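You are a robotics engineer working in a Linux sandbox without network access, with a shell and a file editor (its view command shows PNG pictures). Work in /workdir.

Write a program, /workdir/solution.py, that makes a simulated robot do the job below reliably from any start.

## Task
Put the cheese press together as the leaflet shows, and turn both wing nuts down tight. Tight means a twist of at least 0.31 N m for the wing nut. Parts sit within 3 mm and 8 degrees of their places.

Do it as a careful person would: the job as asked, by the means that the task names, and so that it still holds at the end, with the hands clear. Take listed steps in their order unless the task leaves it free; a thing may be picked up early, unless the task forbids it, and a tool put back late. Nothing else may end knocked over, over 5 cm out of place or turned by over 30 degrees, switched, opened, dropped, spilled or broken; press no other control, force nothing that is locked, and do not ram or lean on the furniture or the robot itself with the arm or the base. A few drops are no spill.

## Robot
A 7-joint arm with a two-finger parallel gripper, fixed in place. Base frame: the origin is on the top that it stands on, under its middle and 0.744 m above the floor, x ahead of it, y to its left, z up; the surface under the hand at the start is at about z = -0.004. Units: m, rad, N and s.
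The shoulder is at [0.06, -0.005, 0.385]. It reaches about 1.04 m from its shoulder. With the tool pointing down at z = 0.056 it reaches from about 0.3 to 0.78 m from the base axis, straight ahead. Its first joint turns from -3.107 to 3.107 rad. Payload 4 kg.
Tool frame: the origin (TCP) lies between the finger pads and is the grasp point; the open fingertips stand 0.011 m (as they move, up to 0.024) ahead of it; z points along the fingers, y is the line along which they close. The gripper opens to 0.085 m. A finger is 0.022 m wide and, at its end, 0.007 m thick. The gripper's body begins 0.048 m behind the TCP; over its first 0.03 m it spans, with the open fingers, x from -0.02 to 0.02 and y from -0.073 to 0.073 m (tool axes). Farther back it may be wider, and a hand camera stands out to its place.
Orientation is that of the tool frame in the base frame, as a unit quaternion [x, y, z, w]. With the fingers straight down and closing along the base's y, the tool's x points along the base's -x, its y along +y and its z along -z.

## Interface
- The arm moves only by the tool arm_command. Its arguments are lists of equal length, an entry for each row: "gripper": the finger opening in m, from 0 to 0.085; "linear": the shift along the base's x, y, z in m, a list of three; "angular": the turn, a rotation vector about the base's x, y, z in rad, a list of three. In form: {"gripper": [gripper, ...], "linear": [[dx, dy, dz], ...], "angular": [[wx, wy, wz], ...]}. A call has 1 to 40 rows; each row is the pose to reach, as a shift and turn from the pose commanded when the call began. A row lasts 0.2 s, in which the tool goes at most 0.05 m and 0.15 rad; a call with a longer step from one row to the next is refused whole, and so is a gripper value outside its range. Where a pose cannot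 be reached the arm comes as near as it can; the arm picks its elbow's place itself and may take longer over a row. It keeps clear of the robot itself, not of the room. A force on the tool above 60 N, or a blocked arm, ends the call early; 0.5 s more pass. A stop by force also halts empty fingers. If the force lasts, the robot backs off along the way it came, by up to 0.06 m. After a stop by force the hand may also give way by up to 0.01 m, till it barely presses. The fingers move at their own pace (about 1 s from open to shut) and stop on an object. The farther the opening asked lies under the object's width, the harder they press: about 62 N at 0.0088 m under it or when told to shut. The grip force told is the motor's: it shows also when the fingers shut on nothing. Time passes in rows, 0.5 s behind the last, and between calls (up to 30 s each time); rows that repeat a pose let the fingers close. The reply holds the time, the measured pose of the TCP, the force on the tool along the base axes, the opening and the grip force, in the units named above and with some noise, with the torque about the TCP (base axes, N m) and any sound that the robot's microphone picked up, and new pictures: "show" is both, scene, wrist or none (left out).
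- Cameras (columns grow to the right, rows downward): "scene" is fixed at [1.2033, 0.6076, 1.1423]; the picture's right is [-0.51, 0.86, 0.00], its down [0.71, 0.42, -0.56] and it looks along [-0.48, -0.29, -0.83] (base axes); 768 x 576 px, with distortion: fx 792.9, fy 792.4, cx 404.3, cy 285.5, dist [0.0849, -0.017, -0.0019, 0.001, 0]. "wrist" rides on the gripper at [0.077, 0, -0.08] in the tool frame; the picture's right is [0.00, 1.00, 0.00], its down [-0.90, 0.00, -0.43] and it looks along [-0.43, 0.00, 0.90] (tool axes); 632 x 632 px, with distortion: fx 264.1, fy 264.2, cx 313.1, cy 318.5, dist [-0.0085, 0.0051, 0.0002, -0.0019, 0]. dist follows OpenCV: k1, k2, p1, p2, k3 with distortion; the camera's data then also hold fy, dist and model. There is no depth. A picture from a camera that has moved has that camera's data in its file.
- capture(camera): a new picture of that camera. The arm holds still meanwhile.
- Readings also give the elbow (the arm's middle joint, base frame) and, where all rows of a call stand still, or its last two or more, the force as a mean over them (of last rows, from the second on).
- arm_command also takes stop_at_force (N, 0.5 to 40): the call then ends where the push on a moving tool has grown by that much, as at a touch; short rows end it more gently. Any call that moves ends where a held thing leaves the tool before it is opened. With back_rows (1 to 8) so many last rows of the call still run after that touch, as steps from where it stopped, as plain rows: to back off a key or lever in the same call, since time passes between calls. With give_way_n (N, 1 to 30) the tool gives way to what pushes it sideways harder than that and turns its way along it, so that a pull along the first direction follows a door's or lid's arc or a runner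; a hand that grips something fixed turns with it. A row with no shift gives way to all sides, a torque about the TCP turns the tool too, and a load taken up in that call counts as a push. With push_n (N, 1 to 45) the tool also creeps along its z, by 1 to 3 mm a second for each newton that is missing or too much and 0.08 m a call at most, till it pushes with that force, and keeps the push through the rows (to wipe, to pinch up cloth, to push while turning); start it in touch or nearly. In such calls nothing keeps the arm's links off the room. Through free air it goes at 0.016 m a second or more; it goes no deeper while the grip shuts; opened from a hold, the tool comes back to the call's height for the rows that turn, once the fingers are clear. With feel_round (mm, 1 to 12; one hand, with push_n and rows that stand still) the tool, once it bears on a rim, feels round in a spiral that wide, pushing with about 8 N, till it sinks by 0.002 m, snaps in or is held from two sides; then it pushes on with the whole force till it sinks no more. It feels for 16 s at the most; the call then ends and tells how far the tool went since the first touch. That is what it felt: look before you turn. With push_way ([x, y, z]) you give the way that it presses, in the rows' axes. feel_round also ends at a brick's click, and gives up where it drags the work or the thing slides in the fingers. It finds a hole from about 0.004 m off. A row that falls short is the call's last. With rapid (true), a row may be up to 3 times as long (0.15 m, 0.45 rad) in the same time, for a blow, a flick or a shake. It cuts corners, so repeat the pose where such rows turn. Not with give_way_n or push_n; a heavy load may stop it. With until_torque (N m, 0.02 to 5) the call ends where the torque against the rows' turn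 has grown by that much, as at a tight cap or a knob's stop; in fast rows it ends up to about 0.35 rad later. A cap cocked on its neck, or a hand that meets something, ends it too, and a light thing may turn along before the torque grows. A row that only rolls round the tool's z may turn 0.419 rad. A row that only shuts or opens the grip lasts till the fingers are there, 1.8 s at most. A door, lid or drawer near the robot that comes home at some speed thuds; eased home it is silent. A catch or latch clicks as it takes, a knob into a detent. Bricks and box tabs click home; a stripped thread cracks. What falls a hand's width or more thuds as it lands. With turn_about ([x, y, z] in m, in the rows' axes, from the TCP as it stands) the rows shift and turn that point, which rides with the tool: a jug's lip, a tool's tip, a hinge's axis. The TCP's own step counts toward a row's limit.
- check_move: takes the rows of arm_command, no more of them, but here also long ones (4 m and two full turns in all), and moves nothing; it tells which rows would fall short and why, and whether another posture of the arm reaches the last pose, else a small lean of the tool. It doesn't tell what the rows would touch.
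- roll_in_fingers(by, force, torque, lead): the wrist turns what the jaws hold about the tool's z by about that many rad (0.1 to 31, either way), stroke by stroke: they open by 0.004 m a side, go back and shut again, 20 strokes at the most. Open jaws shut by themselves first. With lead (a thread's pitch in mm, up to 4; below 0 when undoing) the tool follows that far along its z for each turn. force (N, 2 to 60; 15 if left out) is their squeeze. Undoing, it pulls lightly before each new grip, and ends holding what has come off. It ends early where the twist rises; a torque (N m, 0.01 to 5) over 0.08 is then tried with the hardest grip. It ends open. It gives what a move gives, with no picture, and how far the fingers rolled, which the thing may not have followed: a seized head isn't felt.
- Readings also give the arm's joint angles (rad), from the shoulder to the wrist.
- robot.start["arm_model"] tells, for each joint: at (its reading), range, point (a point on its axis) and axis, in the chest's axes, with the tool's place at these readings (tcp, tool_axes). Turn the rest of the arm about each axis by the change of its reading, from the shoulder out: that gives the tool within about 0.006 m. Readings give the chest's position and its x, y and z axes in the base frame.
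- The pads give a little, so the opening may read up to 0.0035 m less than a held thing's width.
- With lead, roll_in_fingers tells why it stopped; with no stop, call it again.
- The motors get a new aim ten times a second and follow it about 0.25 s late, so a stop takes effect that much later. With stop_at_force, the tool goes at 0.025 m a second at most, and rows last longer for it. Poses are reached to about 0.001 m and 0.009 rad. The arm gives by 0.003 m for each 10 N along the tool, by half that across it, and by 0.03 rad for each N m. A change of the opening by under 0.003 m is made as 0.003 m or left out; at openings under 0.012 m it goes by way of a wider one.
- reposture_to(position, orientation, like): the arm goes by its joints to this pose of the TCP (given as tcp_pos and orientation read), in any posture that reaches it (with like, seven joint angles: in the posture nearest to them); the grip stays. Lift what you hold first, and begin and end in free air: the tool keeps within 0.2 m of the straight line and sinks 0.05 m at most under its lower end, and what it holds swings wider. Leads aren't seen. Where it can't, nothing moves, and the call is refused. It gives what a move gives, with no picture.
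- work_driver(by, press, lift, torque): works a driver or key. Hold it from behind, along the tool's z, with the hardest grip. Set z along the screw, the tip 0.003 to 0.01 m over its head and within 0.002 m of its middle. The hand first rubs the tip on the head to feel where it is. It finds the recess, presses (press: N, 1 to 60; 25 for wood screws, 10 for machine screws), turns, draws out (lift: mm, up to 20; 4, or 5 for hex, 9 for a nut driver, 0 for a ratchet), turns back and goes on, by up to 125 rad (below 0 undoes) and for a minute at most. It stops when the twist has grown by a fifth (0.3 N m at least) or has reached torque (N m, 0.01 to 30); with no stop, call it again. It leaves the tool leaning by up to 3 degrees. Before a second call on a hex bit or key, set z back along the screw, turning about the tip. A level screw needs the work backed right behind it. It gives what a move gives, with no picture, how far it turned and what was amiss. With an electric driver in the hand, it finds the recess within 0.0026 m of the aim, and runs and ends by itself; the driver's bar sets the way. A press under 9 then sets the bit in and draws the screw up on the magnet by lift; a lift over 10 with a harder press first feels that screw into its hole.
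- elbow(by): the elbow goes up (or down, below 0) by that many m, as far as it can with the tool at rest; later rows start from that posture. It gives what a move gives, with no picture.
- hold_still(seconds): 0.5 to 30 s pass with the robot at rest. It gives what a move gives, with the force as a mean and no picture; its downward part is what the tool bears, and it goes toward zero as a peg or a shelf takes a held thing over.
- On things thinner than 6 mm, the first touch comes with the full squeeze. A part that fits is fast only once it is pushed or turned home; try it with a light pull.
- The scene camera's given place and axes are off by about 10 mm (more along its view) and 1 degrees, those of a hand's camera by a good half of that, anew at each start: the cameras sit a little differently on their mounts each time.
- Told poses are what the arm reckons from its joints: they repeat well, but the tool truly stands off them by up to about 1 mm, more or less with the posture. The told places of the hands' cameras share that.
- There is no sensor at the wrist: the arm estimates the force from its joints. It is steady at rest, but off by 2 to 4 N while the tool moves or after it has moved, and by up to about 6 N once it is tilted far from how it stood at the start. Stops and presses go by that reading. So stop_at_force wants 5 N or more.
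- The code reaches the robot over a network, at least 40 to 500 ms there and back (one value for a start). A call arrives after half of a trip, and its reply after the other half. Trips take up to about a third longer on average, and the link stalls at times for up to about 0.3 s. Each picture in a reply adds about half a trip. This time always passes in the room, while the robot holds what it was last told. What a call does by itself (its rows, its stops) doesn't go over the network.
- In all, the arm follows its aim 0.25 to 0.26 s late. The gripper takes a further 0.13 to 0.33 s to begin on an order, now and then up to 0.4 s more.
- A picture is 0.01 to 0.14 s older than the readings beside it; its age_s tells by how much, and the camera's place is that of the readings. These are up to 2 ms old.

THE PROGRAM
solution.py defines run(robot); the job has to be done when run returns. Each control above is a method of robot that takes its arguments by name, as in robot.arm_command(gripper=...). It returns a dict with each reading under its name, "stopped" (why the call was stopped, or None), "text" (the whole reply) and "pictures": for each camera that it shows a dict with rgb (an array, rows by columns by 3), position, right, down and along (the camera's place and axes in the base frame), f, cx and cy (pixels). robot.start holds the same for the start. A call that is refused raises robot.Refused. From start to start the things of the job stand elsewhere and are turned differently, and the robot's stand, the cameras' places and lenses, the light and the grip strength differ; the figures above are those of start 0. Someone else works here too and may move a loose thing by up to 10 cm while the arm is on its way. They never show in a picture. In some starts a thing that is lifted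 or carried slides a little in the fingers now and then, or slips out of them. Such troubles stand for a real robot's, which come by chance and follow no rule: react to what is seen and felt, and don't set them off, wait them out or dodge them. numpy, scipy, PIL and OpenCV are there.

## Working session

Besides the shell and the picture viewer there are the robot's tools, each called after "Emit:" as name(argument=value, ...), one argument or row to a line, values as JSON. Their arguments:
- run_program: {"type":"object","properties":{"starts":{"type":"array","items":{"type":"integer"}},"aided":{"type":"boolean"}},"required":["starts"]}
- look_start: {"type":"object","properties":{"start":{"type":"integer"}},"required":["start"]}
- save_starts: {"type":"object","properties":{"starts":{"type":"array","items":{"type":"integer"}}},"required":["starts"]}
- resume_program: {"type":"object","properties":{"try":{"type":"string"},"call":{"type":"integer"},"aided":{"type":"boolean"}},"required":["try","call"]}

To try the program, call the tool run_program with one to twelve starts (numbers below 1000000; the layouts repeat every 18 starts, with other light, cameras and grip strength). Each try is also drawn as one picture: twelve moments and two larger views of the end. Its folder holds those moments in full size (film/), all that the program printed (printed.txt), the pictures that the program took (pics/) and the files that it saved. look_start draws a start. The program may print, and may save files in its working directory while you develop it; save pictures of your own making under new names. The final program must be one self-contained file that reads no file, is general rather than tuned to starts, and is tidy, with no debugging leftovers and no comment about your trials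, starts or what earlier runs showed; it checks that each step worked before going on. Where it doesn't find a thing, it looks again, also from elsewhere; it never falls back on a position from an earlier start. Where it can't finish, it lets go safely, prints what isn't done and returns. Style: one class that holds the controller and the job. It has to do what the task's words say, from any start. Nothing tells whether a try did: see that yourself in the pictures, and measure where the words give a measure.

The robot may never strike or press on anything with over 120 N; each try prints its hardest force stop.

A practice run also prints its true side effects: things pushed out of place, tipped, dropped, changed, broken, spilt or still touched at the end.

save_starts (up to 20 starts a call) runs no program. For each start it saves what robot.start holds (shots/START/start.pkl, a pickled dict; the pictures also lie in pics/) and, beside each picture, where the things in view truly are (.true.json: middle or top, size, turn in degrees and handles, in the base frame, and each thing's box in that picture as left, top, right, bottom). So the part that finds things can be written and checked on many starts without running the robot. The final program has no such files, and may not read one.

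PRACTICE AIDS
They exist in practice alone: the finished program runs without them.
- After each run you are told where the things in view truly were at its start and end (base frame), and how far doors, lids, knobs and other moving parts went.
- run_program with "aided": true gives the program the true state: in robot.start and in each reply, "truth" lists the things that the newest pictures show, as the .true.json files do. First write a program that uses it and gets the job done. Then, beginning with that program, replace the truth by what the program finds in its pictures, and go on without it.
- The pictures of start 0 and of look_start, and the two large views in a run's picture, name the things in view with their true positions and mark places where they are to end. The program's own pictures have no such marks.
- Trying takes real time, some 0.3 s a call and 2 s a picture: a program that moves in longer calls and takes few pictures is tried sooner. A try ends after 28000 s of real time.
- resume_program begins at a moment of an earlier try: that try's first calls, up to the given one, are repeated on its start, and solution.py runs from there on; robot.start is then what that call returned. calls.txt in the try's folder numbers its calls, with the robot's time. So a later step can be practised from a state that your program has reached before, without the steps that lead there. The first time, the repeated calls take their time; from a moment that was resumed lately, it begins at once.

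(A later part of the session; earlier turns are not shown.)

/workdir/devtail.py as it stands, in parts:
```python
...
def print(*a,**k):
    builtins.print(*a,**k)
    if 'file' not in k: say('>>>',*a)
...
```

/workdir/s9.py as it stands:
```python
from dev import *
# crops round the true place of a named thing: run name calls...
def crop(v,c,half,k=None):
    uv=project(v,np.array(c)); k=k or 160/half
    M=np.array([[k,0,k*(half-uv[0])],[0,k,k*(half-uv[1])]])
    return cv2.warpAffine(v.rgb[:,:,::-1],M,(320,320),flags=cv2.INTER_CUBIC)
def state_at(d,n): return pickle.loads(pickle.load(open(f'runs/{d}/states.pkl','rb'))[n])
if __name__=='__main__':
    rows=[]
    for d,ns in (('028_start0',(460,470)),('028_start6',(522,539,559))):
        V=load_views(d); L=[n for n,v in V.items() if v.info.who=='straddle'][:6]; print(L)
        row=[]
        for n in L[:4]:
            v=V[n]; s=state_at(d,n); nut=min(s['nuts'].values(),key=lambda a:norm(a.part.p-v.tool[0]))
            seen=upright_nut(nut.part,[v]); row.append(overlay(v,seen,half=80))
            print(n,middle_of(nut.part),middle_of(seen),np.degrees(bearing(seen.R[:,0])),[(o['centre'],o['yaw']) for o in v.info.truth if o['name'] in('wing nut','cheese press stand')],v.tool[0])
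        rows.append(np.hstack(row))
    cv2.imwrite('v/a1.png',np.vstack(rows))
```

```bash
cd /workdir && cat s15.py | head -30; sed -n '/^\[49[0-9]\]/,$p' runs/034_start25/log.txt | cut -c1-200 | head -40; echo; sed -n '/^\[5[5-9][0-9]\]/,$p' runs/034_start19/log.txt | cut -c1-200 | head -30
```

```text
from s9 import *
def job_at(d,n):
    job=CheesePress.__new__(CheesePress); vars(job).update(state_at(d,n)); job.stand_views=[]; [vars(p).setdefault("askew",False) for p in job.loose]; return job
def prep(job,v):
    v.screens=[b for st in job.fitted if st[0]!='nut' for b in solids_of(job.seat_of(*st))]
    if job.leaflet: hide(v,top_face(job.leaflet))
    return v
if __name__=='__main__':
  rows=[]
  for d,ns,c in (('030_start13',(583,585),(0.182,-0.141,0.006)),('030_start13',range(460,476),(0.575,0,0.01)),('030_start28',range(601,618),(0.209,-0.219,0.006)),('030_start17',range(0,32),(0.538,0.44,0.011))):
    V=load_views(d); ns=[n for n in ns if n in V]; job=job_at(d,max(ns[-1],33)); vs=best_views([prep(job,V[n]) for n in ns],np.array(c))[:4]
    row=[]
    for v in vs:
        w=Record(**vars(v)); w.rgb=(v.rgb*(0.6+0.4*v.free[...,None])).astype(np.uint8); row.append(crop(w,c,40))
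    rows.append(np.hstack(row+[np.zeros((320,320,3),np.uint8)]*(4-len(row))))
  cv2.imwrite('v/a1.png',np.vstack(rows))
[496] found nut [450.8 299.5   7. ] yaw -23 tilt 0 sc 0.60 (err [0.8 0.5 1. ] yaw 157 tilt 0)
[496]   pick direct True lean 0 skew 0 yaw 67 p [ 0.   0.  26.7]
[504]   held w 45.9 (46.2) hold [ 0.   0.4 27. ] q [ 0.43  1.   -0.35  1.69  0.57  0.56  0.05]
[505]    ! {'heard': 'thud'}
[505]    ! STOP stopped in row 12: the held thing left the tool; the commanded pose is now the measured one
[505] >>> Setback: the nut slipped out of the fingers.
[505] RECOVER t 1255.0
[525] SURVEY [('nut', 0.48)]
[529]   seated False sc 0.27 [ 3.6 -2.3  2. ] (err [ -99.6 -205.8  208.8] yaw -2 tilt 119)
[529] ===== ('nut', 1) t 1321.8
[533] found nut [406.7 164.9   7. ] yaw 142 tilt 0 sc 0.59 (err [ 0.7 -0.1  1. ] yaw 142 tilt 0)
[533]   pick direct True lean 0 skew 0 yaw -128 p [ 0.   0.  26.7]
[540]   held w 45.9 (46.2) hold [-0.   0.1 26.9] q [ 0.74  0.9   0.42  2.08 -1.02  0.38 -1.71]
[543]   aim [ 487.3 -106.6  225.8] stand [ 557.7 -169.4] 138.30 deg sc 0.57 q [-0.6   0.53 -0.52  1.73  0.31  0.97  2.37]
[546]   aim [ 487.2 -106.6  225.8] stand [ 557.7 -169.4] 138.30 deg sc 0.56 q [-0.59  0.56 -0.51  1.76  0.34  0.91  2.35]
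[554]   seated True sc 0.62 [-0.7  0.3  3.5] (err [ 0.3  0.3 -4.2] yaw 166 tilt 0)
[554] ===== ('nut', -1) t 1410.4
[570] SURVEY [('nut', 0.35)]
[590] SURVEY [('nut', 0.5)]
[611] SURVEY [('nut', 0.32)]
[611] >>> Setback: the nut is not in sight.
[611] RECOVER t 1568.8
[628] SURVEY [('nut', 0.53)]
[628] ===== ('nut', -1) t 1615.4
[648] SURVEY [('nut', 0.33)]
[670] SURVEY [('nut', 0.36)]
[693] SURVEY [('nut', 0.36)]
[693] >>> Setback: the nut is not in sight.
[693] RECOVER t 1810.7
[711] SURVEY [('nut', 0.49)]
[711] ===== ('nut', -1) t 1860.5
[733] SURVEY [('nut', 0.34)]
[754] SURVEY [('nut', 0.35)]
[776] SURVEY [('nut', 0.32)]
[776] >>> Setback: the nut is not in sight.
[776] RECOVER t 2059.6
[794] SURVEY [('nut', 0.32)]
[798]   seated False sc 0.28 [3.7 0.3 3. ] (err [ 141.5 -125.1   -4.2] yaw 166 tilt 0)
[798] ===== ('nut', -1) t 2133.9
[818] SURVEY [('nut', 0.33)]

[563] found nut [625.2 148.2   7.2] yaw 178 tilt 0 sc 0.49 (err [ 0.2 -0.8  0.2] yaw -1 tilt 0)
[563]   pick direct True lean 0 skew 0 yaw 88 p [ 0.   0.  26.7]
[572]   held w 46.0 (46.0) hold [ 0.  -0.2 26.8] q [ 0.09  1.11 -0.32  1.31  0.41  0.78  1.02]
[573]    ! {'heard': 'thud'}
[573]    ! STOP dev drop
[573] >>> Setback: the nut slipped out of the fingers.
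[573] RECOVER t 1212.0
[591] SURVEY [('nut', 0.38)]
[595]   seated False sc 0.24 [3.  1.8 1.9] (err [-188.6   -1.6   -3.6] yaw -170 tilt 0)
[595] ===== ('nut', -1) t 1262.6
[615] SURVEY [('nut', 0.31)]
[635] SURVEY [('nut', 0.34)]
[655] SURVEY [('nut', 0.31)]
[655] >>> Setback: the nut is not in sight.
[655] RECOVER t 1453.8
[673] SURVEY [('nut', 0.32)]
[677]   seated False sc 0.24 [2.8 1.4 0.9] (err [-188.7   -1.7   -3.6] yaw -170 tilt 0)
[677] ===== ('nut', -1) t 1522.7
[697] SURVEY [('nut', 0.34)]
[718] SURVEY [('nut', 0.32)]
[741] SURVEY [('nut', 0.39)]
[741] >>> Setback: the nut is not in sight.
[741] RECOVER t 1721.4
[758] SURVEY [('nut', 0.38)]
[762]   seated False sc 0.25 [2.6 1.8 1.4] (err [-188.6   -1.7   -3.6] yaw -170 tilt 0)
[762] ===== ('nut', -1) t 1794.1
[783] SURVEY [('nut', 0.33)]
[804] SURVEY [('nut', 0.34)]
[824] SURVEY [('nut', 0.33)]
[824] >>> Setback: the nut is not in sight.
```

```bash
cd /workdir && python3 s25.py "'034_start25',510,'nut',(0.587,0.099),4" "'034_start19',575,'nut',(0.513,0.128),4"
```

```text
034_start25 survey 525 [0.587, 0.099, 0.002] -2.0 119 fit [0.587  0.099  0.0028] 0.0 []
034_start19 survey 591 [0.513, 0.128, 0.042] 26.0 0 fit [0.5126 0.1271 0.042 ] 0.39 [0.39 0.41 0.   0.36]
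```

View /workdir/v/a1.png

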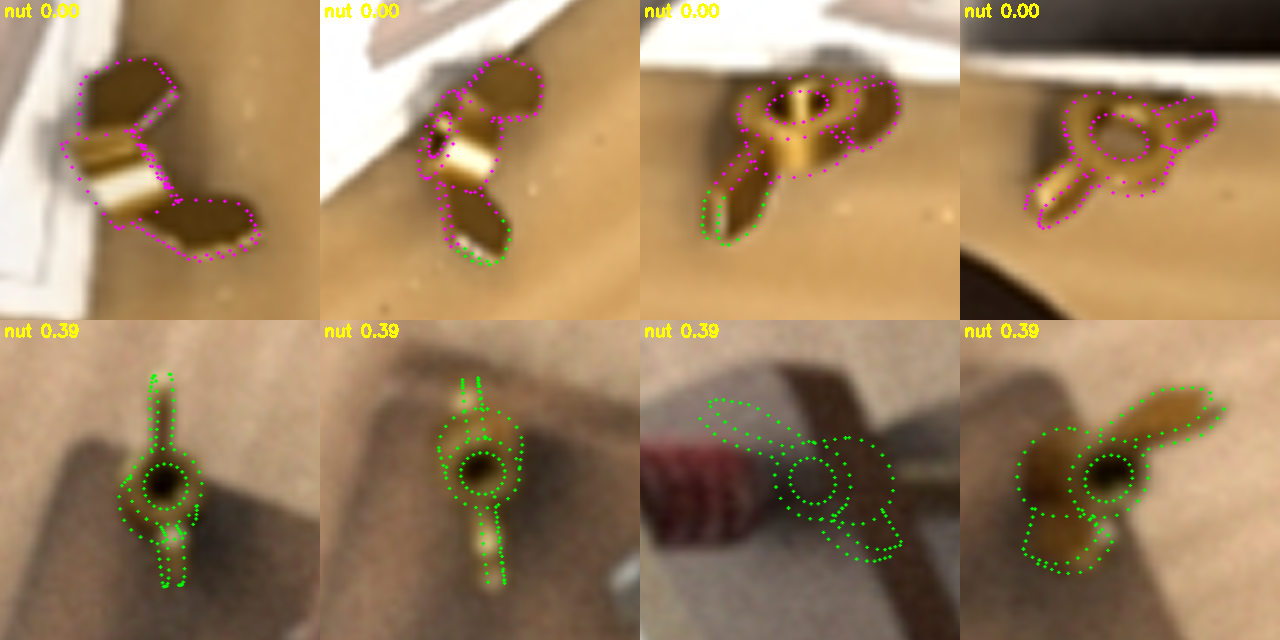

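```bash
cd /workdir && cat s11.py; python3 s11.py 034_start19 575 700 nut 2>&1 | cut -c1-220 | head -50
```

```text
from s9 import *
d=sys.argv[1]; a,b=map(int,sys.argv[2:4]); names=sys.argv[4:]
S=pickle.load(open(f'runs/{d}/states.pkl','rb')); W={r['n']:r for r in pickle.load(open(f'runs/{d}/views.pkl','rb'))}
last=None
for n in sorted(S):
    if a<=n<=b:
        s=pickle.loads(S[n])
        t=[(p.name[:3],np.round(middle_of(p)*1000).astype(int).tolist(),round(np.degrees(tilt_of(p.R))),round(p.score,2)) for p in s['loose'] if not names or p.name in names]
        if t!=last: print(n, W[n]['who'] if n in W else '',t,'TRUE',[(o['centre'],o['yaw'],o['tilt']) for o in W[n]['truth'] if NAMES.get(o['name']) in names] if n in W else '')
        last=t
578 look_round [] TRUE [([0.492, 0.079, 0.214], -170.0, 0), ([0.513, 0.128, 0.042], 26.0, 0)]
593 inspect [('nut', [513, 127, 42], 0, 0.38)] TRUE [([0.492, 0.079, 0.214], -170.0, 0), ([0.513, 0.128, 0.042], 26.0, 0)]
603 look_round [('nut', [513, 127, 42], 0, 0.0)] TRUE [([0.492, 0.079, 0.214], -170.0, 0), ([0.513, 0.128, 0.042], 26.0, 0)]
617 inspect [('nut', [328, 57, 38], 97, 0.31)] TRUE [([0.492, 0.079, 0.214], -170.0, 0), ([0.513, 0.128, 0.042], 26.0, 0)]
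623 look_round [('nut', [328, 57, 38], 97, 0.0)] TRUE [([0.492, 0.079, 0.214], -170.0, 0), ([0.513, 0.128, 0.042], 26.0, 0)]
637 inspect [('nut', [513, 127, 42], 0, 0.34)] TRUE [([0.492, 0.079, 0.214], -170.0, 0), ([0.513, 0.128, 0.042], 26.0, 0)]
643 look_round [('nut', [513, 127, 42], 0, 0.0)] TRUE [([0.492, 0.079, 0.214], -170.0, 0), ([0.513, 0.128, 0.042], 26.0, 0)]
655 look_round [('nut', [287, 151, 38], 97, 0.31)] TRUE [([0.492, 0.079, 0.214], -170.0, 0), ([0.513, 0.128, 0.042], 26.0, 0)]
675 inspect [('nut', [512, 127, 42], 0, 0.32)] TRUE [([0.492, 0.079, 0.214], -170.0, 0), ([0.513, 0.128, 0.042], 26.0, 0)]
685 look_round [('nut', [512, 127, 42], 0, 0.0)] TRUE [([0.492, 0.079, 0.214], -170.0, 0), ([0.513, 0.128, 0.042], 26.0, 0)]
699 inspect [('nut', [512, 127, 42], 0, 0.34)] TRUE [([0.492, 0.079, 0.214], -170.0, 0), ([0.513, 0.128, 0.042], 26.0, 0)]
```

```bash
cd /workdir && python3 s25.py "'034_start19',598,'nut',(0.513,0.128),2" "'034_start19',638,'nut',(0.513,0.128),2" "'034_start19',680,'nut',(0.513,0.128),2" "'034_start19',700,'nut',(0.513,0.128),2"
```

```text
034_start19 inspect 599 [0.513, 0.128, 0.042] 26.0 0 fit [0.5127 0.1279 0.042 ] 0.39 [0.45 0.33]
034_start19 inspect 639 [0.513, 0.128, 0.042] 26.0 0 fit [0.5128 0.1278 0.042 ] 0.41 [0.46 0.35]
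034_start19 inspect 681 [0.513, 0.128, 0.042] 26.0 0 fit [0.5128 0.1279 0.042 ] 0.38 [0.43 0.34]
034_start19 inspect 701 [0.513, 0.128, 0.042] 26.0 0 fit [0.5127 0.1277 0.042 ] 0.38 [0.42 0.34]
```

View /workdir/v/a1.png

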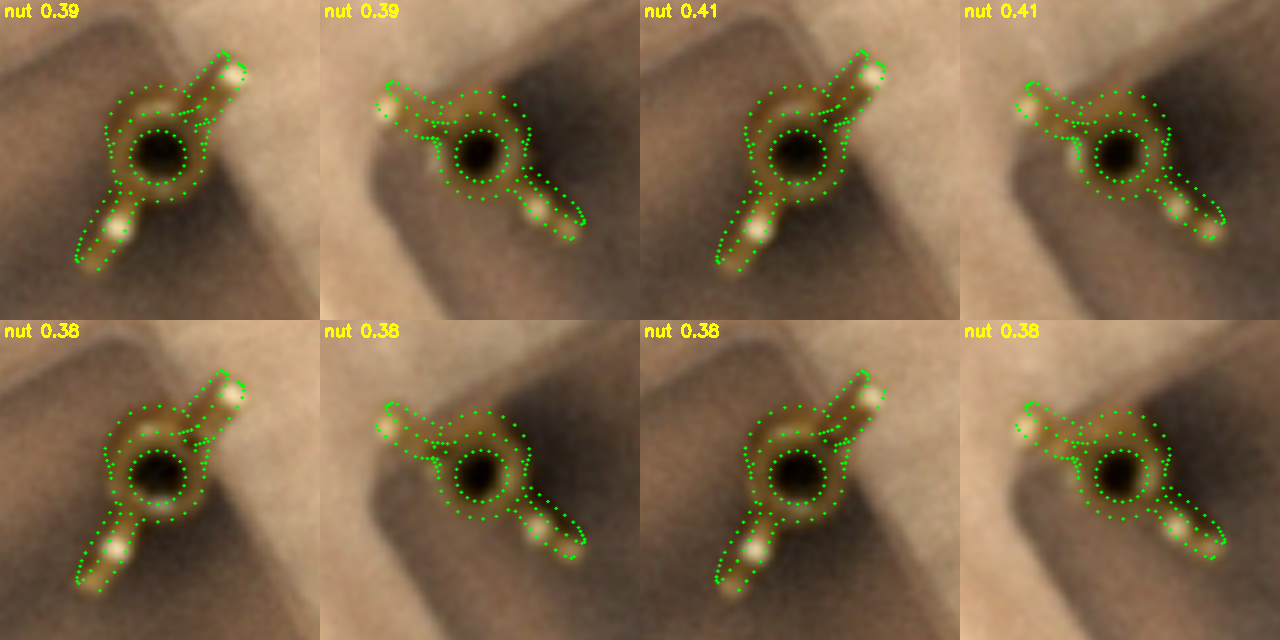

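```bash
cd /workdir && cat > s27.py <<'E'
import glob,re,collections,sys
S=collections.defaultdict(list); F=collections.defaultdict(list)
for f in sorted(sum((glob.glob(f'runs/{p}*/log.txt') for p in sys.argv[1:]),[])):
    cur=None
    for l in open(f):
        m=re.search(r"===== \('([a-z ]+)'",l)
        if m: cur=m[1]
        m=re.search(r'seated (\w+) sc ([\d.]+) \[(.*?)\](?: \(err \[(.*?)\])?',l)
        if m:
            e=[float(x) for x in m[4].split()] if m[4] else [0,0,0]
            true=max(abs(e[0]),abs(e[1]))<9 and abs(e[2])<12
            S[cur,true,m[1]].append((float(m[2]),f[5:-8]))
        m=re.search(r'found ([a-z ]+) \[.*tilt (\d+) sc ([\d.]+)(?: \(err \[(.*?)\])?',l)
        if m:
            e=[float(x) for x in m[4].split()] if m[4] else [0,0,0]
            F[m[1],int(m[2])>30,max(map(abs,e))<8].append((float(m[3]),f[5:-8]))
for D in (S,F):
  for k in sorted(D,key=str):
    v=sorted(D[k]); print(k,len(v),'min',v[:2],'med',v[len(v)//2][0],'max',v[-1])
  print()
E
python3 s27.py 029 030 031 032 034
```

```text
('collar', False, 'False') 5 min [(0.19, '034_start26'), (0.2, '034_start26')] med 0.22 max (0.23, '034_start26')
('collar', True, 'False') 1 min [(0.27, '034_start26')] med 0.27 max (0.27, '034_start26')
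('collar', True, 'True') 21 min [(0.37, '034_start26'), (0.48, '034_start19')] med 0.53 max (0.61, '030_start28')
('follower', True, 'True') 16 min [(0.41, '034_start19'), (0.5, '034_start25')] med 0.61 max (0.68, '030_start14')
('mould', False, 'False') 8 min [(0.24, '034_start21'), (0.27, '034_start20')] med 0.28 max (0.28, '034_start20')
('mould', True, 'True') 16 min [(0.3, '034_start26'), (0.5, '034_start19')] med 0.58 max (0.68, '030_start28')
('nut', False, 'False') 17 min [(0.23, '030_start13'), (0.24, '030_start13')] med 0.25 max (0.3, '034_start25')
('nut', True, 'True') 17 min [(0.48, '034_start19'), (0.51, '030_start13')] med 0.56 max (0.62, '034_start25')
('pan', True, 'True') 18 min [(0.53, '034_start19'), (0.57, '030_start13')] med 0.64 max (0.72, '030_start15')
('pressure bar', False, 'False') 12 min [(0.14, '030_start17'), (0.14, '030_start17')] med 0.15 max (0.18, '034_start22')
('pressure bar', True, 'True') 11 min [(0.38, '034_start19'), (0.4, '034_start34')] med 0.46 max (0.55, '030_start15')
('pusher', False, 'False') 5 min [(0.12, '034_start24'), (0.13, '034_start24')] med 0.14 max (0.15, '034_start24')
('pusher', True, 'True') 15 min [(0.55, '034_start19'), (0.6, '034_start22')] med 0.71 max (0.77, '034_start25')
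('spring', True, 'True') 22 min [(0.35, '034_start34'), (0.42, '034_start19')] med 0.57 max (0.73, '034_start26')
('top bar', True, 'True') 11 min [(0.35, '034_start34'), (0.53, '030_start6')] med 0.61 max (0.66, '030_start15')

('collar', False, True) 41 min [(0.46, '034_start19'), (0.47, '030_start17')] med 0.61 max (0.75, '034_start25')
('collar', True, False) 1 min [(0.44, '034_start26')] med 0.44 max (0.44, '034_start26')
('follower', False, True) 20 min [(0.62, '034_start19'), (0.62, '034_start19')] med 0.66 max (0.72, '030_start5')
('mould', False, True) 27 min [(0.43, '034_start21'), (0.43, '034_start21')] med 0.61 max (0.71, '034_start20')
('nut', False, True) 20 min [(0.49, '034_start19'), (0.49, '034_start19')] med 0.57 max (0.64, '030_start15')
('nut', True, False) 5 min [(0.44, '030_start13'), (0.46, '030_start13')] med 0.46 max (0.53, '030_start13')
('nut', True, True) 35 min [(0.43, '034_start19'), (0.44, '030_start13')] med 0.52 max (0.61, '034_start25')
('pan', False, True) 64 min [(0.48, '034_start19'), (0.5, '034_start19')] med 0.59 max (0.68, '030_start15')
('pressure bar', False, True) 41 min [(0.47, '030_start13'), (0.5, '030_start13')] med 0.67 max (0.73, '030_start11')
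('pressure bar', True, False) 18 min [(0.47, '034_start22'), (0.48, '034_start22')] med 0.59 max (0.62, '034_start22')
('pusher', False, True) 16 min [(0.52, '034_start19'), (0.55, '034_start34')] med 0.59 max (0.7, '030_start5')
('spring', False, True) 22 min [(0.47, '034_start19'), (0.59, '034_start25')] med 0.73 max (0.79, '030_start6')
('top bar', False, True) 12 min [(0.54, '034_start19'), (0.55, '034_start19')] med 0.66 max (0.76, '030_start28')
```

```bash
cd /workdir && grep -H "mount" runs/0{28,29,30,34}_*/log.txt | sed -E 's/runs\///; s/\/log.txt:\[[0-9]+\] mount \[[^]]*\]//; s/stand \[[^]]*\]//; s/leaflet True scores//' | sed -E "s/\('([a-z]+)', /\1 /g; s/\),//g" | cut -c1-230
```

```text
028_start0 table -0.0027 scale 0.993  yaw 1 tilt 0 sc 0.59  [pan 0.58 mou 0.64 fol 0.6 pus 0.56 pre 0.69 top 0.69 spr 0.72 spr 0.66 nut 0.49 nut 0.48 col 0.7 col 0.66)]
028_start11 table -0.0004 scale 1.006  yaw 179 tilt 0 sc 0.55  [pan 0.53 mou 0.6 fol 0.62 pus 0.63 pre 0.72 top 0.6 spr 0.76 spr 0.68 nut 0.49 nut 0.45 col 0.64 col 0.56)]
028_start12 table -0.0027 scale 1.050  yaw 177 tilt 0 sc 0.55  [pan 0.47 mou 0.47 fol 0.59 pus 0.57 pre 0.57 top 0.53 spr 0.52 spr 0.36 nut 0.51 nut 0.32 col 0.58 col 0.5)]
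028_start2 table -0.0047 scale 0.975  yaw 50 tilt 0 sc 0.58  [pan 0.57 mou 0.53 fol 0.63 pus 0.5 pre 0.7 top 0.69 spr 0.72 spr 0.59 nut 0.53 nut 0.48 col 0.67 col 0.62)]
028_start6 table -0.0083 scale 1.012  yaw 3 tilt 0 sc 0.58  [pan 0.54 mou 0.55 fol 0.56 pus 0.51 pre 0.58 top 0.65 spr 0.67 spr 0.62 nut 0.45 nut 0.36 col 0.64 col 0.62)]
028_start7 table -0.0051 scale 1.048  yaw 138 tilt 0 sc 0.60  [pan 0.55 mou 0.63 fol 0.61 pus 0.59 pre 0.66 top 0.66 spr 0.68 spr 0.48 nut 0.55 nut 0.39 col 0.7 col 0.63)]
028_start8 table -0.0026 scale 1.010  yaw 5 tilt 0 sc 0.58  [pan 0.58 mou 0.59 fol 0.64 pus 0.6 pre 0.68 top 0.61 spr 0.63 spr 0.63 nut 0.57 nut 0.49 col 0.7 col 0.62)]
028_start9 table -0.0058 scale 1.052  yaw 41 tilt 0 sc 0.59  [pan 0.54 mou 0.55 fol 0.62 pus 0.58 pre 0.59 top 0.65 spr 0.64 spr 0.58 nut 0.49 nut 0.44 col 0.67 col 0.56)]
030_start11 table 0.0001 scale 1.005  yaw 179 tilt 0 sc 0.55  [pan 0.53 mou 0.63 fol 0.64 pus 0.61 pre 0.73 top 0.61 spr 0.75 spr 0.69 nut 0.5 nut 0.45 col 0.64 col 0.57)]
030_start13 table -0.0015 scale 1.040  yaw 1 tilt 0 sc 0.56  [pan 0.51 mou 0.54 fol 0.62 pus 0.53 pre 0.55 top 0.6 spr 0.65 spr 0.6 nut 0.51 nut 0.44 col 0.56 col 0.52)]
030_start14 table -0.0058 scale 1.000  yaw 2 tilt 0 sc 0.61  [pan 0.58 mou 0.62 fol 0.65 pus 0.67 pre 0.74 top 0.64 spr 0.77 spr 0.64 nut 0.52 nut 0.49 col 0.67 col 0.62)]
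030_start15 table -0.0005 scale 0.975  yaw 1 tilt 0 sc 0.62  [pan 0.62 mou 0.65 fol 0.68 pus 0.6 pre 0.78 top 0.65 spr 0.67 spr 0.64 nut 0.52 nut 0.51 col 0.71 col 0.62)]
030_start17 table -0.0001 scale 1.001  yaw 51 tilt 0 sc 0.61  [pan 0.49 mou 0.58 fol 0.6 pus 0.56 pre 0.63 top 0.56 spr 0.47 spr 0.4 nut 0.44 nut 0.37 col 0.57)]
030_start28 table -0.0019 scale 0.999  yaw 5 tilt 0 sc 0.58  [pan 0.59 mou 0.64 fol 0.64 pus 0.57 pre 0.77 top 0.66 spr 0.69 spr 0.68 nut 0.56 nut 0.5 col 0.7 col 0.61)]
030_start5 table -0.0042 scale 0.976  yaw 175 tilt 0 sc 0.55  [pan 0.58 mou 0.63 fol 0.65 pus 0.62 pre 0.67 top 0.65 spr 0.72 spr 0.61 nut 0.49 nut 0.47 col 0.66 col 0.5)]
030_start6 table -0.0084 scale 1.012  yaw 3 tilt 0 sc 0.58  [pan 0.54 mou 0.54 fol 0.58 pus 0.5 pre 0.59 top 0.64 spr 0.71 spr 0.65 nut 0.47 nut 0.36 col 0.65 col 0.62)]
030_start8 table -0.0022 scale 1.009  yaw 5 tilt 0 sc 0.58  [pan 0.57 mou 0.6 fol 0.64 pus 0.63 pre 0.68 top 0.61 spr 0.66 spr 0.64 nut 0.56 nut 0.5 col 0.69 col 0.61)]
030_start9 table -0.0055 scale 1.052  yaw 41 tilt 0 sc 0.59  [pan 0.57 mou 0.6 fol 0.62 pus 0.57 pre 0.59 top 0.65 spr 0.63 spr 0.59 nut 0.49 nut 0.47 col 0.7 col 0.56)]
034_start19 table -0.0047 scale 1.046  yaw -0 tilt 0 sc 0.53  [pan 0.46 mou 0.48 fol 0.55 pus 0.51 pre 0.58 top 0.45 spr 0.63 spr 0.52 nut 0.48 nut 0.36 col 0.45 col 0.44)]
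034_start20 table -0.0027 scale 0.977  yaw 50 tilt 0 sc 0.62  [pan 0.61 mou 0.49 fol 0.65 pus 0.61 pre 0.65 top 0.68 spr 0.6 spr 0.49 nut 0.49 nut 0.49 col 0.7 col 0.67)]
034_start21 table -0.0075 scale 1.029  yaw 0 tilt 0 sc 0.60  [pan 0.58 mou 0.62 fol 0.63 pus 0.67 pre 0.7 top 0.64 spr 0.77 spr 0.72 nut 0.5 nut 0.49 col 0.59 col 0.53)]
034_start22 table -0.0031 scale 1.023  yaw 39 tilt 0 sc 0.57  [pan 0.47 mou 0.41 fol 0.61 pus 0.53 pre 0.55 top 0.58 spr 0.52 spr 0.48 nut 0.44 nut 0.37 col 0.56 col 0.47)]
034_start24 table -0.0092 scale 1.013  yaw 3 tilt 0 sc 0.61  [pan 0.59 mou 0.49 fol 0.6 pus 0.51 pre 0.7 top 0.67 spr 0.62 spr 0.45 nut 0.51 nut 0.47 col 0.72 col 0.62)]
034_start25 table -0.0049 scale 1.049  yaw 138 tilt 0 sc 0.60  [pan 0.57 mou 0.49 fol 0.63 pus 0.62 pre 0.64 top 0.64 spr 0.74 spr 0.7 nut 0.53 nut 0.39 col 0.68 col 0.61)]
034_start26 table -0.0023 scale 1.009  yaw 5 tilt 0 sc 0.59  [pan 0.56 mou 0.52 fol 0.63 pus 0.62 pre 0.68 top 0.6 spr 0.74 spr 0.71 nut 0.48 nut 0.45 col 0.71 col 0.65)]
034_start34 table -0.0077 scale 0.980  yaw 43 tilt 0 sc 0.58  [pan 0.47 mou 0.45 fol 0.59 pus 0.48 pre 0.66 top 0.68 spr 0.56 spr 0.49 nut 0.49 nut 0.45 col 0.65 col 0.53)]
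```

```bash
cd /workdir && grep -n -B8 -A3 "seated True sc 0.3[05]" runs/034_start26/log.txt runs/034_start34/log.txt | cut -c1-210 | sed 's/runs\///; s/\/log.txt//' | head -60
```

```text
034_start26-18-[82]   pick direct True lean 0 skew 0 yaw 15 p [-12.1  45.   70.5]
034_start26-19-[89]   held w 3.7 (2.3) hold [-11.5  45.1  70.7] q [ 0.15  0.9  -0.05  1.59  0.06  0.65  0.04]
034_start26-20-[91]   aim [355.3 154.8 102. ] stand [381.5 116.3] 4.91 deg sc 0.57 q [ 0.3   0.21 -0.22  2.    0.06  0.94  0.07]
034_start26-21-[93]    ! {'heard': 'thud'}
034_start26-22-[93]    ! STOP dev drop
034_start26-23-[93] >>> Setback: the mould slipped out of the fingers.
034_start26-24-[93] RECOVER t 191.2
034_start26-25-[110] SURVEY [('mou', 0.55), ('fol', 0.57), ('pus', 0.53), ('pre', 0.58), ('top', 0.6), ('spr', 0.69), ('spr', 0.58), ('nut', 0.52), ('nut', 0.5), ('col', 0.69), ('col', 0.66)]
034_start26:26:[114]   seated True sc 0.30 [-0.5  0.3  0. ] (err [-0.4 -3.6 -2.2] yaw 36 tilt 3)
034_start26-27-[114] ===== ('follower', 0) t 238.5
034_start26-28-[118] found follower [706.7  68.9  23. ] yaw 0 tilt 0 sc 0.65 (err [-0.3 -0.1  1. ] yaw -175 tilt 0)
034_start26-29-[118]   pick direct True lean 0 skew 0 yaw -15 p [ 0.   0.  53.9]
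--
034_start34-69-[264] ===== ('spring', 1) t 518.9
034_start34-70-[269] found spring [541.5 496.7  11. ] yaw 0 tilt 0 sc 0.66 (err [-0.5  0.7  1. ] yaw 170 tilt 0)
034_start34-71-[269]   pick direct True lean 0 skew 0 yaw 45 p [ 0.   0.  39.9]
034_start34-72-[278]   held w 17.2 (17.1) hold [ 0.  0. 40.] q [ 0.77  1.31 -0.11  0.7   0.11  1.13 -0.06]
034_start34-73-[279]    ! STOP dev drop
034_start34-74-[279] >>> Setback: the spring slipped out of the fingers.
034_start34-75-[279] RECOVER t 548.5
034_start34-76-[298] SURVEY [('top', 0.6), ('spr', 0.53), ('spr', 0.33), ('nut', 0.58), ('nut', 0.45), ('col', 0.65), ('col', 0.63)]
034_start34:77:[302]   seated True sc 0.35 [0.9 0.8 0. ] (err [-0.9 -0.2  5.4] yaw 165 tilt 1)
034_start34-78-[302] ===== ('spring', -1) t 590.3
034_start34-79-[306] found spring [644.7 395.9  11. ] yaw 0 tilt 0 sc 0.73 (err [-0.3  0.9  1. ] yaw -47 tilt 0)
034_start34-80-[306]   pick direct True lean 0 skew 0 yaw 45 p [ 0.   0.  39.9]
--
034_start34-90-[341]   pick direct True lean 0 skew 0 yaw 41 p [ 0.   0.  25.4]
034_start34-91-[349]   held w 24.0 (24.1) hold [-0.2 -0.  24.3] q [ 0.43  1.18 -0.19  1.11  0.23  0.87  0.08]
034_start34-92-[351]   aim [304.5 261.  189.4] stand [304.6 261.1] 43.14 deg sc 0.57 q [ 0.6   0.36 -0.29  2.03  0.15  0.77 -0.22]
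034_start34-93-[354]   aim [304.5 261.  189.4] stand [304.6 261.1] 43.13 deg sc 0.60 q [ 0.61  0.41 -0.27  2.07  0.17  0.69 -0.23]
034_start34-94-[355]    ! STOP dev drop
034_start34-95-[355] >>> Setback: the top bar slipped out of the fingers.
034_start34-96-[355] RECOVER t 693.5
034_start34-97-[373] SURVEY [('top', 0.57), ('nut', 0.53), ('nut', 0.44), ('col', 0.65), ('col', 0.62)]
034_start34:98:[377]   seated True sc 0.35 [ 0.7 -0.5  0. ] (err [0.9 0.3 2.8] yaw -137 tilt 0)
034_start34-99-[377] ===== ('collar', 1) t 759.2
034_start34-100-[381] found collar [449.4 199.8  -3.5] yaw 0 tilt 0 sc 0.64 (err [0.4 0.8 1.5] yaw 132 tilt 0)
034_start34-101-[381]   pick direct True lean 0 skew 0 yaw 15 p [ 0.   0.  25.5]
```

```bash
cd /workdir && ls runs/030_start13 | grep -v '^v0' ; cat runs/030_start13/printed.txt | tail -5; grep -l "dropped" -r runs/*/*.txt | head; cat s21.py; python3 s21.py 02 2>/dev/null | cut -c1-200; python3 s21.py 030 | cut -c1-200
```

```text
calls.txt
dev_calls.txt
film
film.png
log.txt
printed.txt
solution.py
states.pkl
views.pkl
Setback: there is no way to take the nut.
Setback: there is no way to take the nut.
Setback: there is no way to take the nut.
Setback: there is no way to take the nut.
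The press is put together, and both wing nuts are tight.
import re,glob,pickle,sys
import numpy as np
from dev import NAMES,Record
for d in sorted(glob.glob('runs/0[23]*')):
    try: L=open(d+'/log.txt').read().split('\n'); W=pickle.load(open(d+'/views.pkl','rb')); C={int(l.split()[0]):l for l in open(d+'/dev_calls.txt')}
    except Exception: continue
    if len(sys.argv)>1 and d[5:8]<sys.argv[1]: continue
    pick=''
    for l in L:
        if ' pick ' in l: pick=l.split('pick')[1][:32]
        if ' held w' in l: h=int(l[1:l.index(']')])
        m=re.match(r'\[(\d+)\] >>> Setback: the (.*) slipped',l)
        if m:
            n=int(m[1]); T=[]
            for w in [w for w in W if w['n']>n][:7]:
                T+=[(o['centre'],o['tilt']) for o in w['truth'] if NAMES.get(o['name'])==m[2] and (o['centre'],o['tilt']) not in T and o['centre'][2]<0.13]
            t=lambda n:float(C[n].split(' t ')[1].split()[0])
            print(d[5:],n,m[2],pick,'dt %.1f'%(t(n)-t(h)),'tcp',C[n].split(' t ')[1].split('[')[1].split(']')[0],T[:3])
030_start11 68 pan  direct True lean 0 skew 0 yaw 1 dt 39.0 tcp 0.6081, 0.1347, 0.0547 [([0.623, 0.078, 0.009], 0)]
030_start15 370 nut  direct True lean 65 skew -0 yaw dt 8.9 tcp 0.6394, 0.1686, 0.2231 [([0.611, 0.132, 0.01], 0)]
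030_start28 179 pressure bar  direct True lean 0 skew 0 yaw - dt 38.2 tcp 0.6747, 0.0499, 0.0424 [([0.675, 0.05, 0.006], 0)]
030_start28 213 pressure bar  direct True lean 0 skew 0 yaw - dt 1.6 tcp 0.6748, 0.0494, 0.1774 [([0.673, 0.049, 0.006], 0)]
030_start28 419 nut  direct True lean 65 skew -0 yaw dt 5.7 tcp 0.6656, 0.1779, 0.2258 [([0.698, -0.087, 0.009], 0), ([0.815, 0.182, 0.004], 119)]
030_start28 449 nut  direct True lean 0 skew 0 yaw 9 dt 2.5 tcp 0.5873, -0.0155, 0.2117 [([0.575, -0.066, 0.004], 119), ([0.815, 0.182, 0.004], 119)]
030_start9 337 nut  direct True lean 65 skew 0 yaw  dt 8.3 tcp 0.5362, 0.1957, 0.051 [([0.545, 0.2, 0.003], 97), ([0.595, 0.273, 0.006], 0)]
034_start19 74 pan  direct True lean 0 skew 0 yaw 1 dt 6.7 tcp 0.3805, 0.1385, 0.2702 [([0.393, 0.086, 0.039], 3)]
034_start19 156 follower  direct True lean 0 skew 0 yaw - dt 3.7 tcp 0.6047, 0.0475, 0.2885 [([0.568, 0.033, 0.021], 0)]
034_start19 185 follower  direct True lean 0 skew 0 yaw 0 dt 59.6 tcp 0.5674, 0.0323, 0.0717 [([0.567, 0.033, 0.021], 0)]
034_start19 220 follower  direct True lean 0 skew 0 yaw - dt 7.8 tcp 0.3973, 0.0792, 0.271 [([0.396, 0.079, 0.06], 0)]
034_start19 280 pressure bar  direct False lean 0 skew 14 yaw dt 7.8 tcp 0.6772, 0.0545, 0.0422 [([0.675, 0.047, 0.004], 0)]
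034_start19 573 nut  direct True lean 0 skew 0 yaw 8 dt 3.5 tcp 0.5, 0.126, 0.2657 [([0.513, 0.128, 0.042], 0)]
034_start20 50 collar  direct True lean 0 skew 0 yaw 3 dt 8.3 tcp 0.3256, 0.2746, 0.0309 [([0.572, 0.364, 0.001], 0), ([0.337, 0.279, 0.001], 0)]
034_start20 107 mould  direct True lean 0 skew 0 yaw - dt 3.9 tcp 0.4316, 0.0791, 0.2866 [([0.533, 0.021, 0.051], 141)]
034_start21 95 mould  direct True lean 0 skew 0 yaw 0 dt 7.7 tcp 0.3684, 0.1178, 0.2604 [([0.342, 0.192, 0.045], 27)]
034_start21 150 mould  direct True lean 0 skew 0 yaw 3 dt 7.1 tcp 0.3675, 0.1179, 0.2893 [([0.23, 0.273, 0.027], 180)]
034_start25 120 follower  direct True lean 0 skew 0 yaw 1 dt 4.9 tcp 0.3895, 0.0867, 0.2702 [([0.376, 0.081, 0.021], 0)]
034_start25 240 spring  direct True lean 0 skew 0 yaw - dt 10.8 tcp 0.4875, -0.1072, 0.2542 [([0.223, 0.07, 0.014], 0)]
034_start25 276 spring  direct True lean -24 skew 0 yaw dt 7.4 tcp 0.629, -0.2393, 0.2795 []
034_start25 394 nut  direct False lean -0 skew -0 ya dt 3.2 tcp 0.5188, 0.0392, 0.0467 [([0.406, 0.165, 0.006], 0), ([0.542, 0.033, 0.002], 119)]
034_start25 430 nut  direct True lean 50 skew -0 yaw dt 10.2 tcp 0.5341, 0.0465, 0.1312 [([0.406, 0.165, 0.006], 0), ([0.473, 0.068, 0.003], 97)]
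034_start25 505 nut  direct True lean 0 skew 0 yaw 6 dt 3.2 tcp 0.5171, 0.0917, 0.1906 [([0.406, 0.165, 0.006], 0), ([0.587, 0.099, 0.002], 119)]
034_start26 93 mould  direct True lean 0 skew 0 yaw 1 dt 8.3 tcp 0.3552, 0.1553, 0.2421 [([0.382, 0.12, 0.068], 3)]
034_start26 242 spring  direct True lean 8 skew 0 yaw 1 dt 8.6 tcp 0.4693, 0.1233, 0.2498 [([0.747, 0.012, 0.016], 0)]
034_start26 330 collar  direct True lean 0 skew 0 yaw - dt 5.9 tcp 0.4719, 0.1235, 0.2505 [([0.74, 0.175, 0.001], 0)]
034_start34 50 collar  direct True lean 0 skew 0 yaw 1 dt 6.3 tcp 0.4497, 0.2004, 0.0286 [([0.522, 0.575, -0.005], 0), ([0.449, 0.199, -0.005], 0)]
034_start34 112 mould  direct True lean 0 skew 0 yaw 4 dt 6.6 tcp 0.2611, 0.2732, 0.2582 [([0.223, 0.357, 0.025], 0)]
034_start34 190 pusher  direct True lean 0 skew 0 yaw 6 dt 6.6 tcp 0.305, 0.2611, 0.28 [([0.303, 0.259, 0.077], 0)]
034_start34 279 spring  direct True lean 0 skew 0 yaw 4 dt 4.2 tcp 0.3689, 0.3216, 0.2589 [([0.645, 0.395, 0.01], 0)]
034_start34 316 spring  direct True lean 0 skew 0 yaw 4 dt 6.4 tcp 0.2412, 0.2012, 0.2579 []
034_start34 355 top bar  direct True lean 0 skew 0 yaw 4 dt 9.0 tcp 0.3048, 0.2613, 0.2211 []
030_start11 68 pan  direct True lean 0 skew 0 yaw 1 dt 39.0 tcp 0.6081, 0.1347, 0.0547 [([0.623, 0.078, 0.009], 0)]
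030_start15 370 nut  direct True lean 65 skew -0 yaw dt 8.9 tcp 0.6394, 0.1686, 0.2231 [([0.611, 0.132, 0.01], 0)]
030_start28 179 pressure bar  direct True lean 0 skew 0 yaw - dt 38.2 tcp 0.6747, 0.0499, 0.0424 [([0.675, 0.05, 0.006], 0)]
030_start28 213 pressure bar  direct True lean 0 skew 0 yaw - dt 1.6 tcp 0.6748, 0.0494, 0.1774 [([0.673, 0.049, 0.006], 0)]
030_start28 419 nut  direct True lean 65 skew -0 yaw dt 5.7 tcp 0.6656, 0.1779, 0.2258 [([0.698, -0.087, 0.009], 0), ([0.815, 0.182, 0.004], 119)]
030_start28 449 nut  direct True lean 0 skew 0 yaw 9 dt 2.5 tcp 0.5873, -0.0155, 0.2117 [([0.575, -0.066, 0.004], 119), ([0.815, 0.182, 0.004], 119)]
030_start9 337 nut  direct True lean 65 skew 0 yaw  dt 8.3 tcp 0.5362, 0.1957, 0.051 [([0.545, 0.2, 0.003], 97), ([0.595, 0.273, 0.006], 0)]
034_start19 74 pan  direct True lean 0 skew 0 yaw 1 dt 6.7 tcp 0.3805, 0.1385, 0.2702 [([0.393, 0.086, 0.039], 3)]
034_start19 156 follower  direct True lean 0 skew 0 yaw - dt 3.7 tcp 0.6047, 0.0475, 0.2885 [([0.568, 0.033, 0.021], 0)]
034_start19 185 follower  direct True lean 0 skew 0 yaw 0 dt 59.6 tcp 0.5674, 0.0323, 0.0717 [([0.567, 0.033, 0.021], 0)]
034_start19 220 follower  direct True lean 0 skew 0 yaw - dt 7.8 tcp 0.3973, 0.0792, 0.271 [([0.396, 0.079, 0.06], 0)]
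034_start19 280 pressure bar  direct False lean 0 skew 14 yaw dt 7.8 tcp 0.6772, 0.0545, 0.0422 [([0.675, 0.047, 0.004], 0)]
034_start19 573 nut  direct True lean 0 skew 0 yaw 8 dt 3.5 tcp 0.5, 0.126, 0.2657 [([0.513, 0.128, 0.042], 0)]
034_start20 50 collar  direct True lean 0 skew 0 yaw 3 dt 8.3 tcp 0.3256, 0.2746, 0.0309 [([0.572, 0.364, 0.001], 0), ([0.337, 0.279, 0.001], 0)]
034_start20 107 mould  direct True lean 0 skew 0 yaw - dt 3.9 tcp 0.4316, 0.0791, 0.2866 [([0.533, 0.021, 0.051], 141)]
034_start21 95 mould  direct True lean 0 skew 0 yaw 0 dt 7.7 tcp 0.3684, 0.1178, 0.2604 [([0.342, 0.192, 0.045], 27)]
034_start21 150 mould  direct True lean 0 skew 0 yaw 3 dt 7.1 tcp 0.3675, 0.1179, 0.2893 [([0.23, 0.273, 0.027], 180)]
034_start25 120 follower  direct True lean 0 skew 0 yaw 1 dt 4.9 tcp 0.3895, 0.0867, 0.2702 [([0.376, 0.081, 0.021], 0)]
034_start25 240 spring  direct True lean 0 skew 0 yaw - dt 10.8 tcp 0.4875, -0.1072, 0.2542 [([0.223, 0.07, 0.014], 0)]
034_start25 276 spring  direct True lean -24 skew 0 yaw dt 7.4 tcp 0.629, -0.2393, 0.2795 []
034_start25 394 nut  direct False lean -0 skew -0 ya dt 3.2 tcp 0.5188, 0.0392, 0.0467 [([0.406, 0.165, 0.006], 0), ([0.542, 0.033, 0.002], 119)]
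034_start25 430 nut  direct True lean 50 skew -0 yaw dt 10.2 tcp 0.5341, 0.0465, 0.1312 [([0.406, 0.165, 0.006], 0), ([0.473, 0.068, 0.003], 97)]
034_start25 505 nut  direct True lean 0 skew 0 yaw 6 dt 3.2 tcp 0.5171, 0.0917, 0.1906 [([0.406, 0.165, 0.006], 0), ([0.587, 0.099, 0.002], 119)]
034_start26 93 mould  direct True lean 0 skew 0 yaw 1 dt 8.3 tcp 0.3552, 0.1553, 0.2421 [([0.382, 0.12, 0.068], 3)]
034_start26 242 spring  direct True lean 8 skew 0 yaw 1 dt 8.6 tcp 0.4693, 0.1233, 0.2498 [([0.747, 0.012, 0.016], 0)]
034_start26 330 collar  direct True lean 0 skew 0 yaw - dt 5.9 tcp 0.4719, 0.1235, 0.2505 [([0.74, 0.175, 0.001], 0)]
034_start34 50 collar  direct True lean 0 skew 0 yaw 1 dt 6.3 tcp 0.4497, 0.2004, 0.0286 [([0.522, 0.575, -0.005], 0), ([0.449, 0.199, -0.005], 0)]
034_start34 112 mould  direct True lean 0 skew 0 yaw 4 dt 6.6 tcp 0.2611, 0.2732, 0.2582 [([0.223, 0.357, 0.025], 0)]
034_start34 190 pusher  direct True lean 0 skew 0 yaw 6 dt 6.6 tcp 0.305, 0.2611, 0.28 [([0.303, 0.259, 0.077], 0)]
034_start34 279 spring  direct True lean 0 skew 0 yaw 4 dt 4.2 tcp 0.3689, 0.3216, 0.2589 [([0.645, 0.395, 0.01], 0)]
034_start34 316 spring  direct True lean 0 skew 0 yaw 4 dt 6.4 tcp 0.2412, 0.2012, 0.2579 []
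034_start34 355 top bar  direct True lean 0 skew 0 yaw 4 dt 9.0 tcp 0.3048, 0.2613, 0.2211 []
```

```bash
cd /workdir && cat > s28.py <<'E'
import glob,re,collections,sys
S=collections.defaultdict(list)
for f in sorted(glob.glob('runs/*/log.txt')):
    if f[5:8]<sys.argv[1]: continue
    L=open(f).read().split('\n'); cur=None
    for i,l in enumerate(L):
        m=re.search(r'found ([a-z ]+) \[(.*?)\].*?tilt (\d+) sc',l)
        if m: cur=(m[1],int(m[3])); pos=[float(x) for x in m[2].split()]
        m=re.search(r'pick direct (\w+) lean (-?\d+) skew (-?\d+)',l)
        if m and cur and (cur[1]>10 or abs(int(m[3]))>0 or abs(int(m[2]))>30):
            res='ok'
            for k in L[i+1:]:
                if 'Setback' in k: res=k.split('Setback: ')[1][4:22]; break
                if 'dev drop' in k: res='dev'; break
                if 'found' in k or 'seated' in k: break
            S[cur+(abs(int(m[2])),abs(int(m[3])))].append(res if res=='ok' else res+'@'+f[5:8]+f[14:-8])
for k in sorted(S): print(k,dict(collections.Counter(S[k])))
E
python3 s28.py 020; sed -n 14,24p runs/034_start19/log.txt | cut -c1-200
```

```text
('collar', 90, 30, 12) {'fingers missed the@03426': 1}
('mould', 27, 20, 16) {'ok': 1}
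('nut', 0, 0, 4) {'ok': 1}
('nut', 97, 0, 0) {'ok': 1}
('nut', 97, 0, 9) {'fingers missed the@03434': 2}
('nut', 97, 15, 9) {'fingers missed the@03434': 1}
('nut', 97, 30, 0) {'ok': 1}
('nut', 97, 58, 0) {'ok': 1}
('nut', 119, 0, 0) {'ok': 14, 'nut slipped out of@03425': 1}
('nut', 119, 0, 9) {'fingers missed the@03434': 1}
('nut', 119, 0, 14) {'fingers missed the@03434': 1}
('nut', 119, 15, 0) {'ok': 2}
('nut', 119, 15, 14) {'fingers missed the@03434': 2}
('nut', 119, 30, 12) {'fingers missed the@03434': 1}
('nut', 119, 50, 0) {'dev@03425': 1}
('nut', 119, 58, 0) {'ok': 2}
('nut', 119, 65, 0) {'ok': 11, 'nut slipped out of@03015': 1, 'nut slipped out of@03028': 1, 'nut slipped out of@0309': 1}
('pressure bar', 0, 0, 9) {'ok': 6, 'fingers missed the@0305': 1}
('pressure bar', 0, 0, 14) {'ok': 5, 'pressure bar is no@03011': 1, 'dev@03419': 1}
('pressure bar', 0, 8, 9) {'ok': 1, 'pressure bar is no@03017': 1}
('pressure bar', 0, 16, 9) {'ok': 1}
('pressure bar', 0, 16, 13) {'ok': 1}
('spring', 90, 0, 0) {'ok': 10}
('spring', 90, 50, 0) {'ok': 1}
[74]    ! STOP dev drop
[74] >>> Setback: the pan slipped out of the fingers.
[74] RECOVER t 155.1
[93] SURVEY [('pan', 0.43), ('mou', 0.49), ('fol', 0.54), ('pus', 0.45), ('pre', 0.59), ('top', 0.56), ('spr', 0.58), ('spr', 0.52), ('nut', 0.44), ('nut', 0.35), ('col', 0.55), ('col', 0.44)]
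[97] found pan [393.5  85.6  40. ] yaw 0 tilt 0 sc 0.48 (err [ 0.5 -0.4  1. ] yaw -180 tilt 3)
[97] ===== ('pan', 0) t 199.2
[101] found pan [393.6  85.6  40. ] yaw 0 tilt 0 sc 0.50 (err [ 0.6 -0.4  1. ] yaw -180 tilt 3)
[101]   pick direct True lean -8 skew 0 yaw 135 p [41.9 46.  36.4]
[109]   held w 2.7 (2.4) hold [42.1 45.7 36.3] q [ 0.22  0.78 -0.3   2.08  0.96  0.42  1.01]
[111]   aim [449.3 112.5  62.5] stand [396.9  79.2] 0.15 deg sc 0.44 q [-0.04  0.44 -0.59  1.86  0.48  0.96  1.3 ]
[114]   aim [449.5 112.1  62.5] stand [396.9  78.9] -0.02 deg sc 0.46 q [ 0.2   0.82 -0.26  2.02  0.86  0.44  0.91]
```

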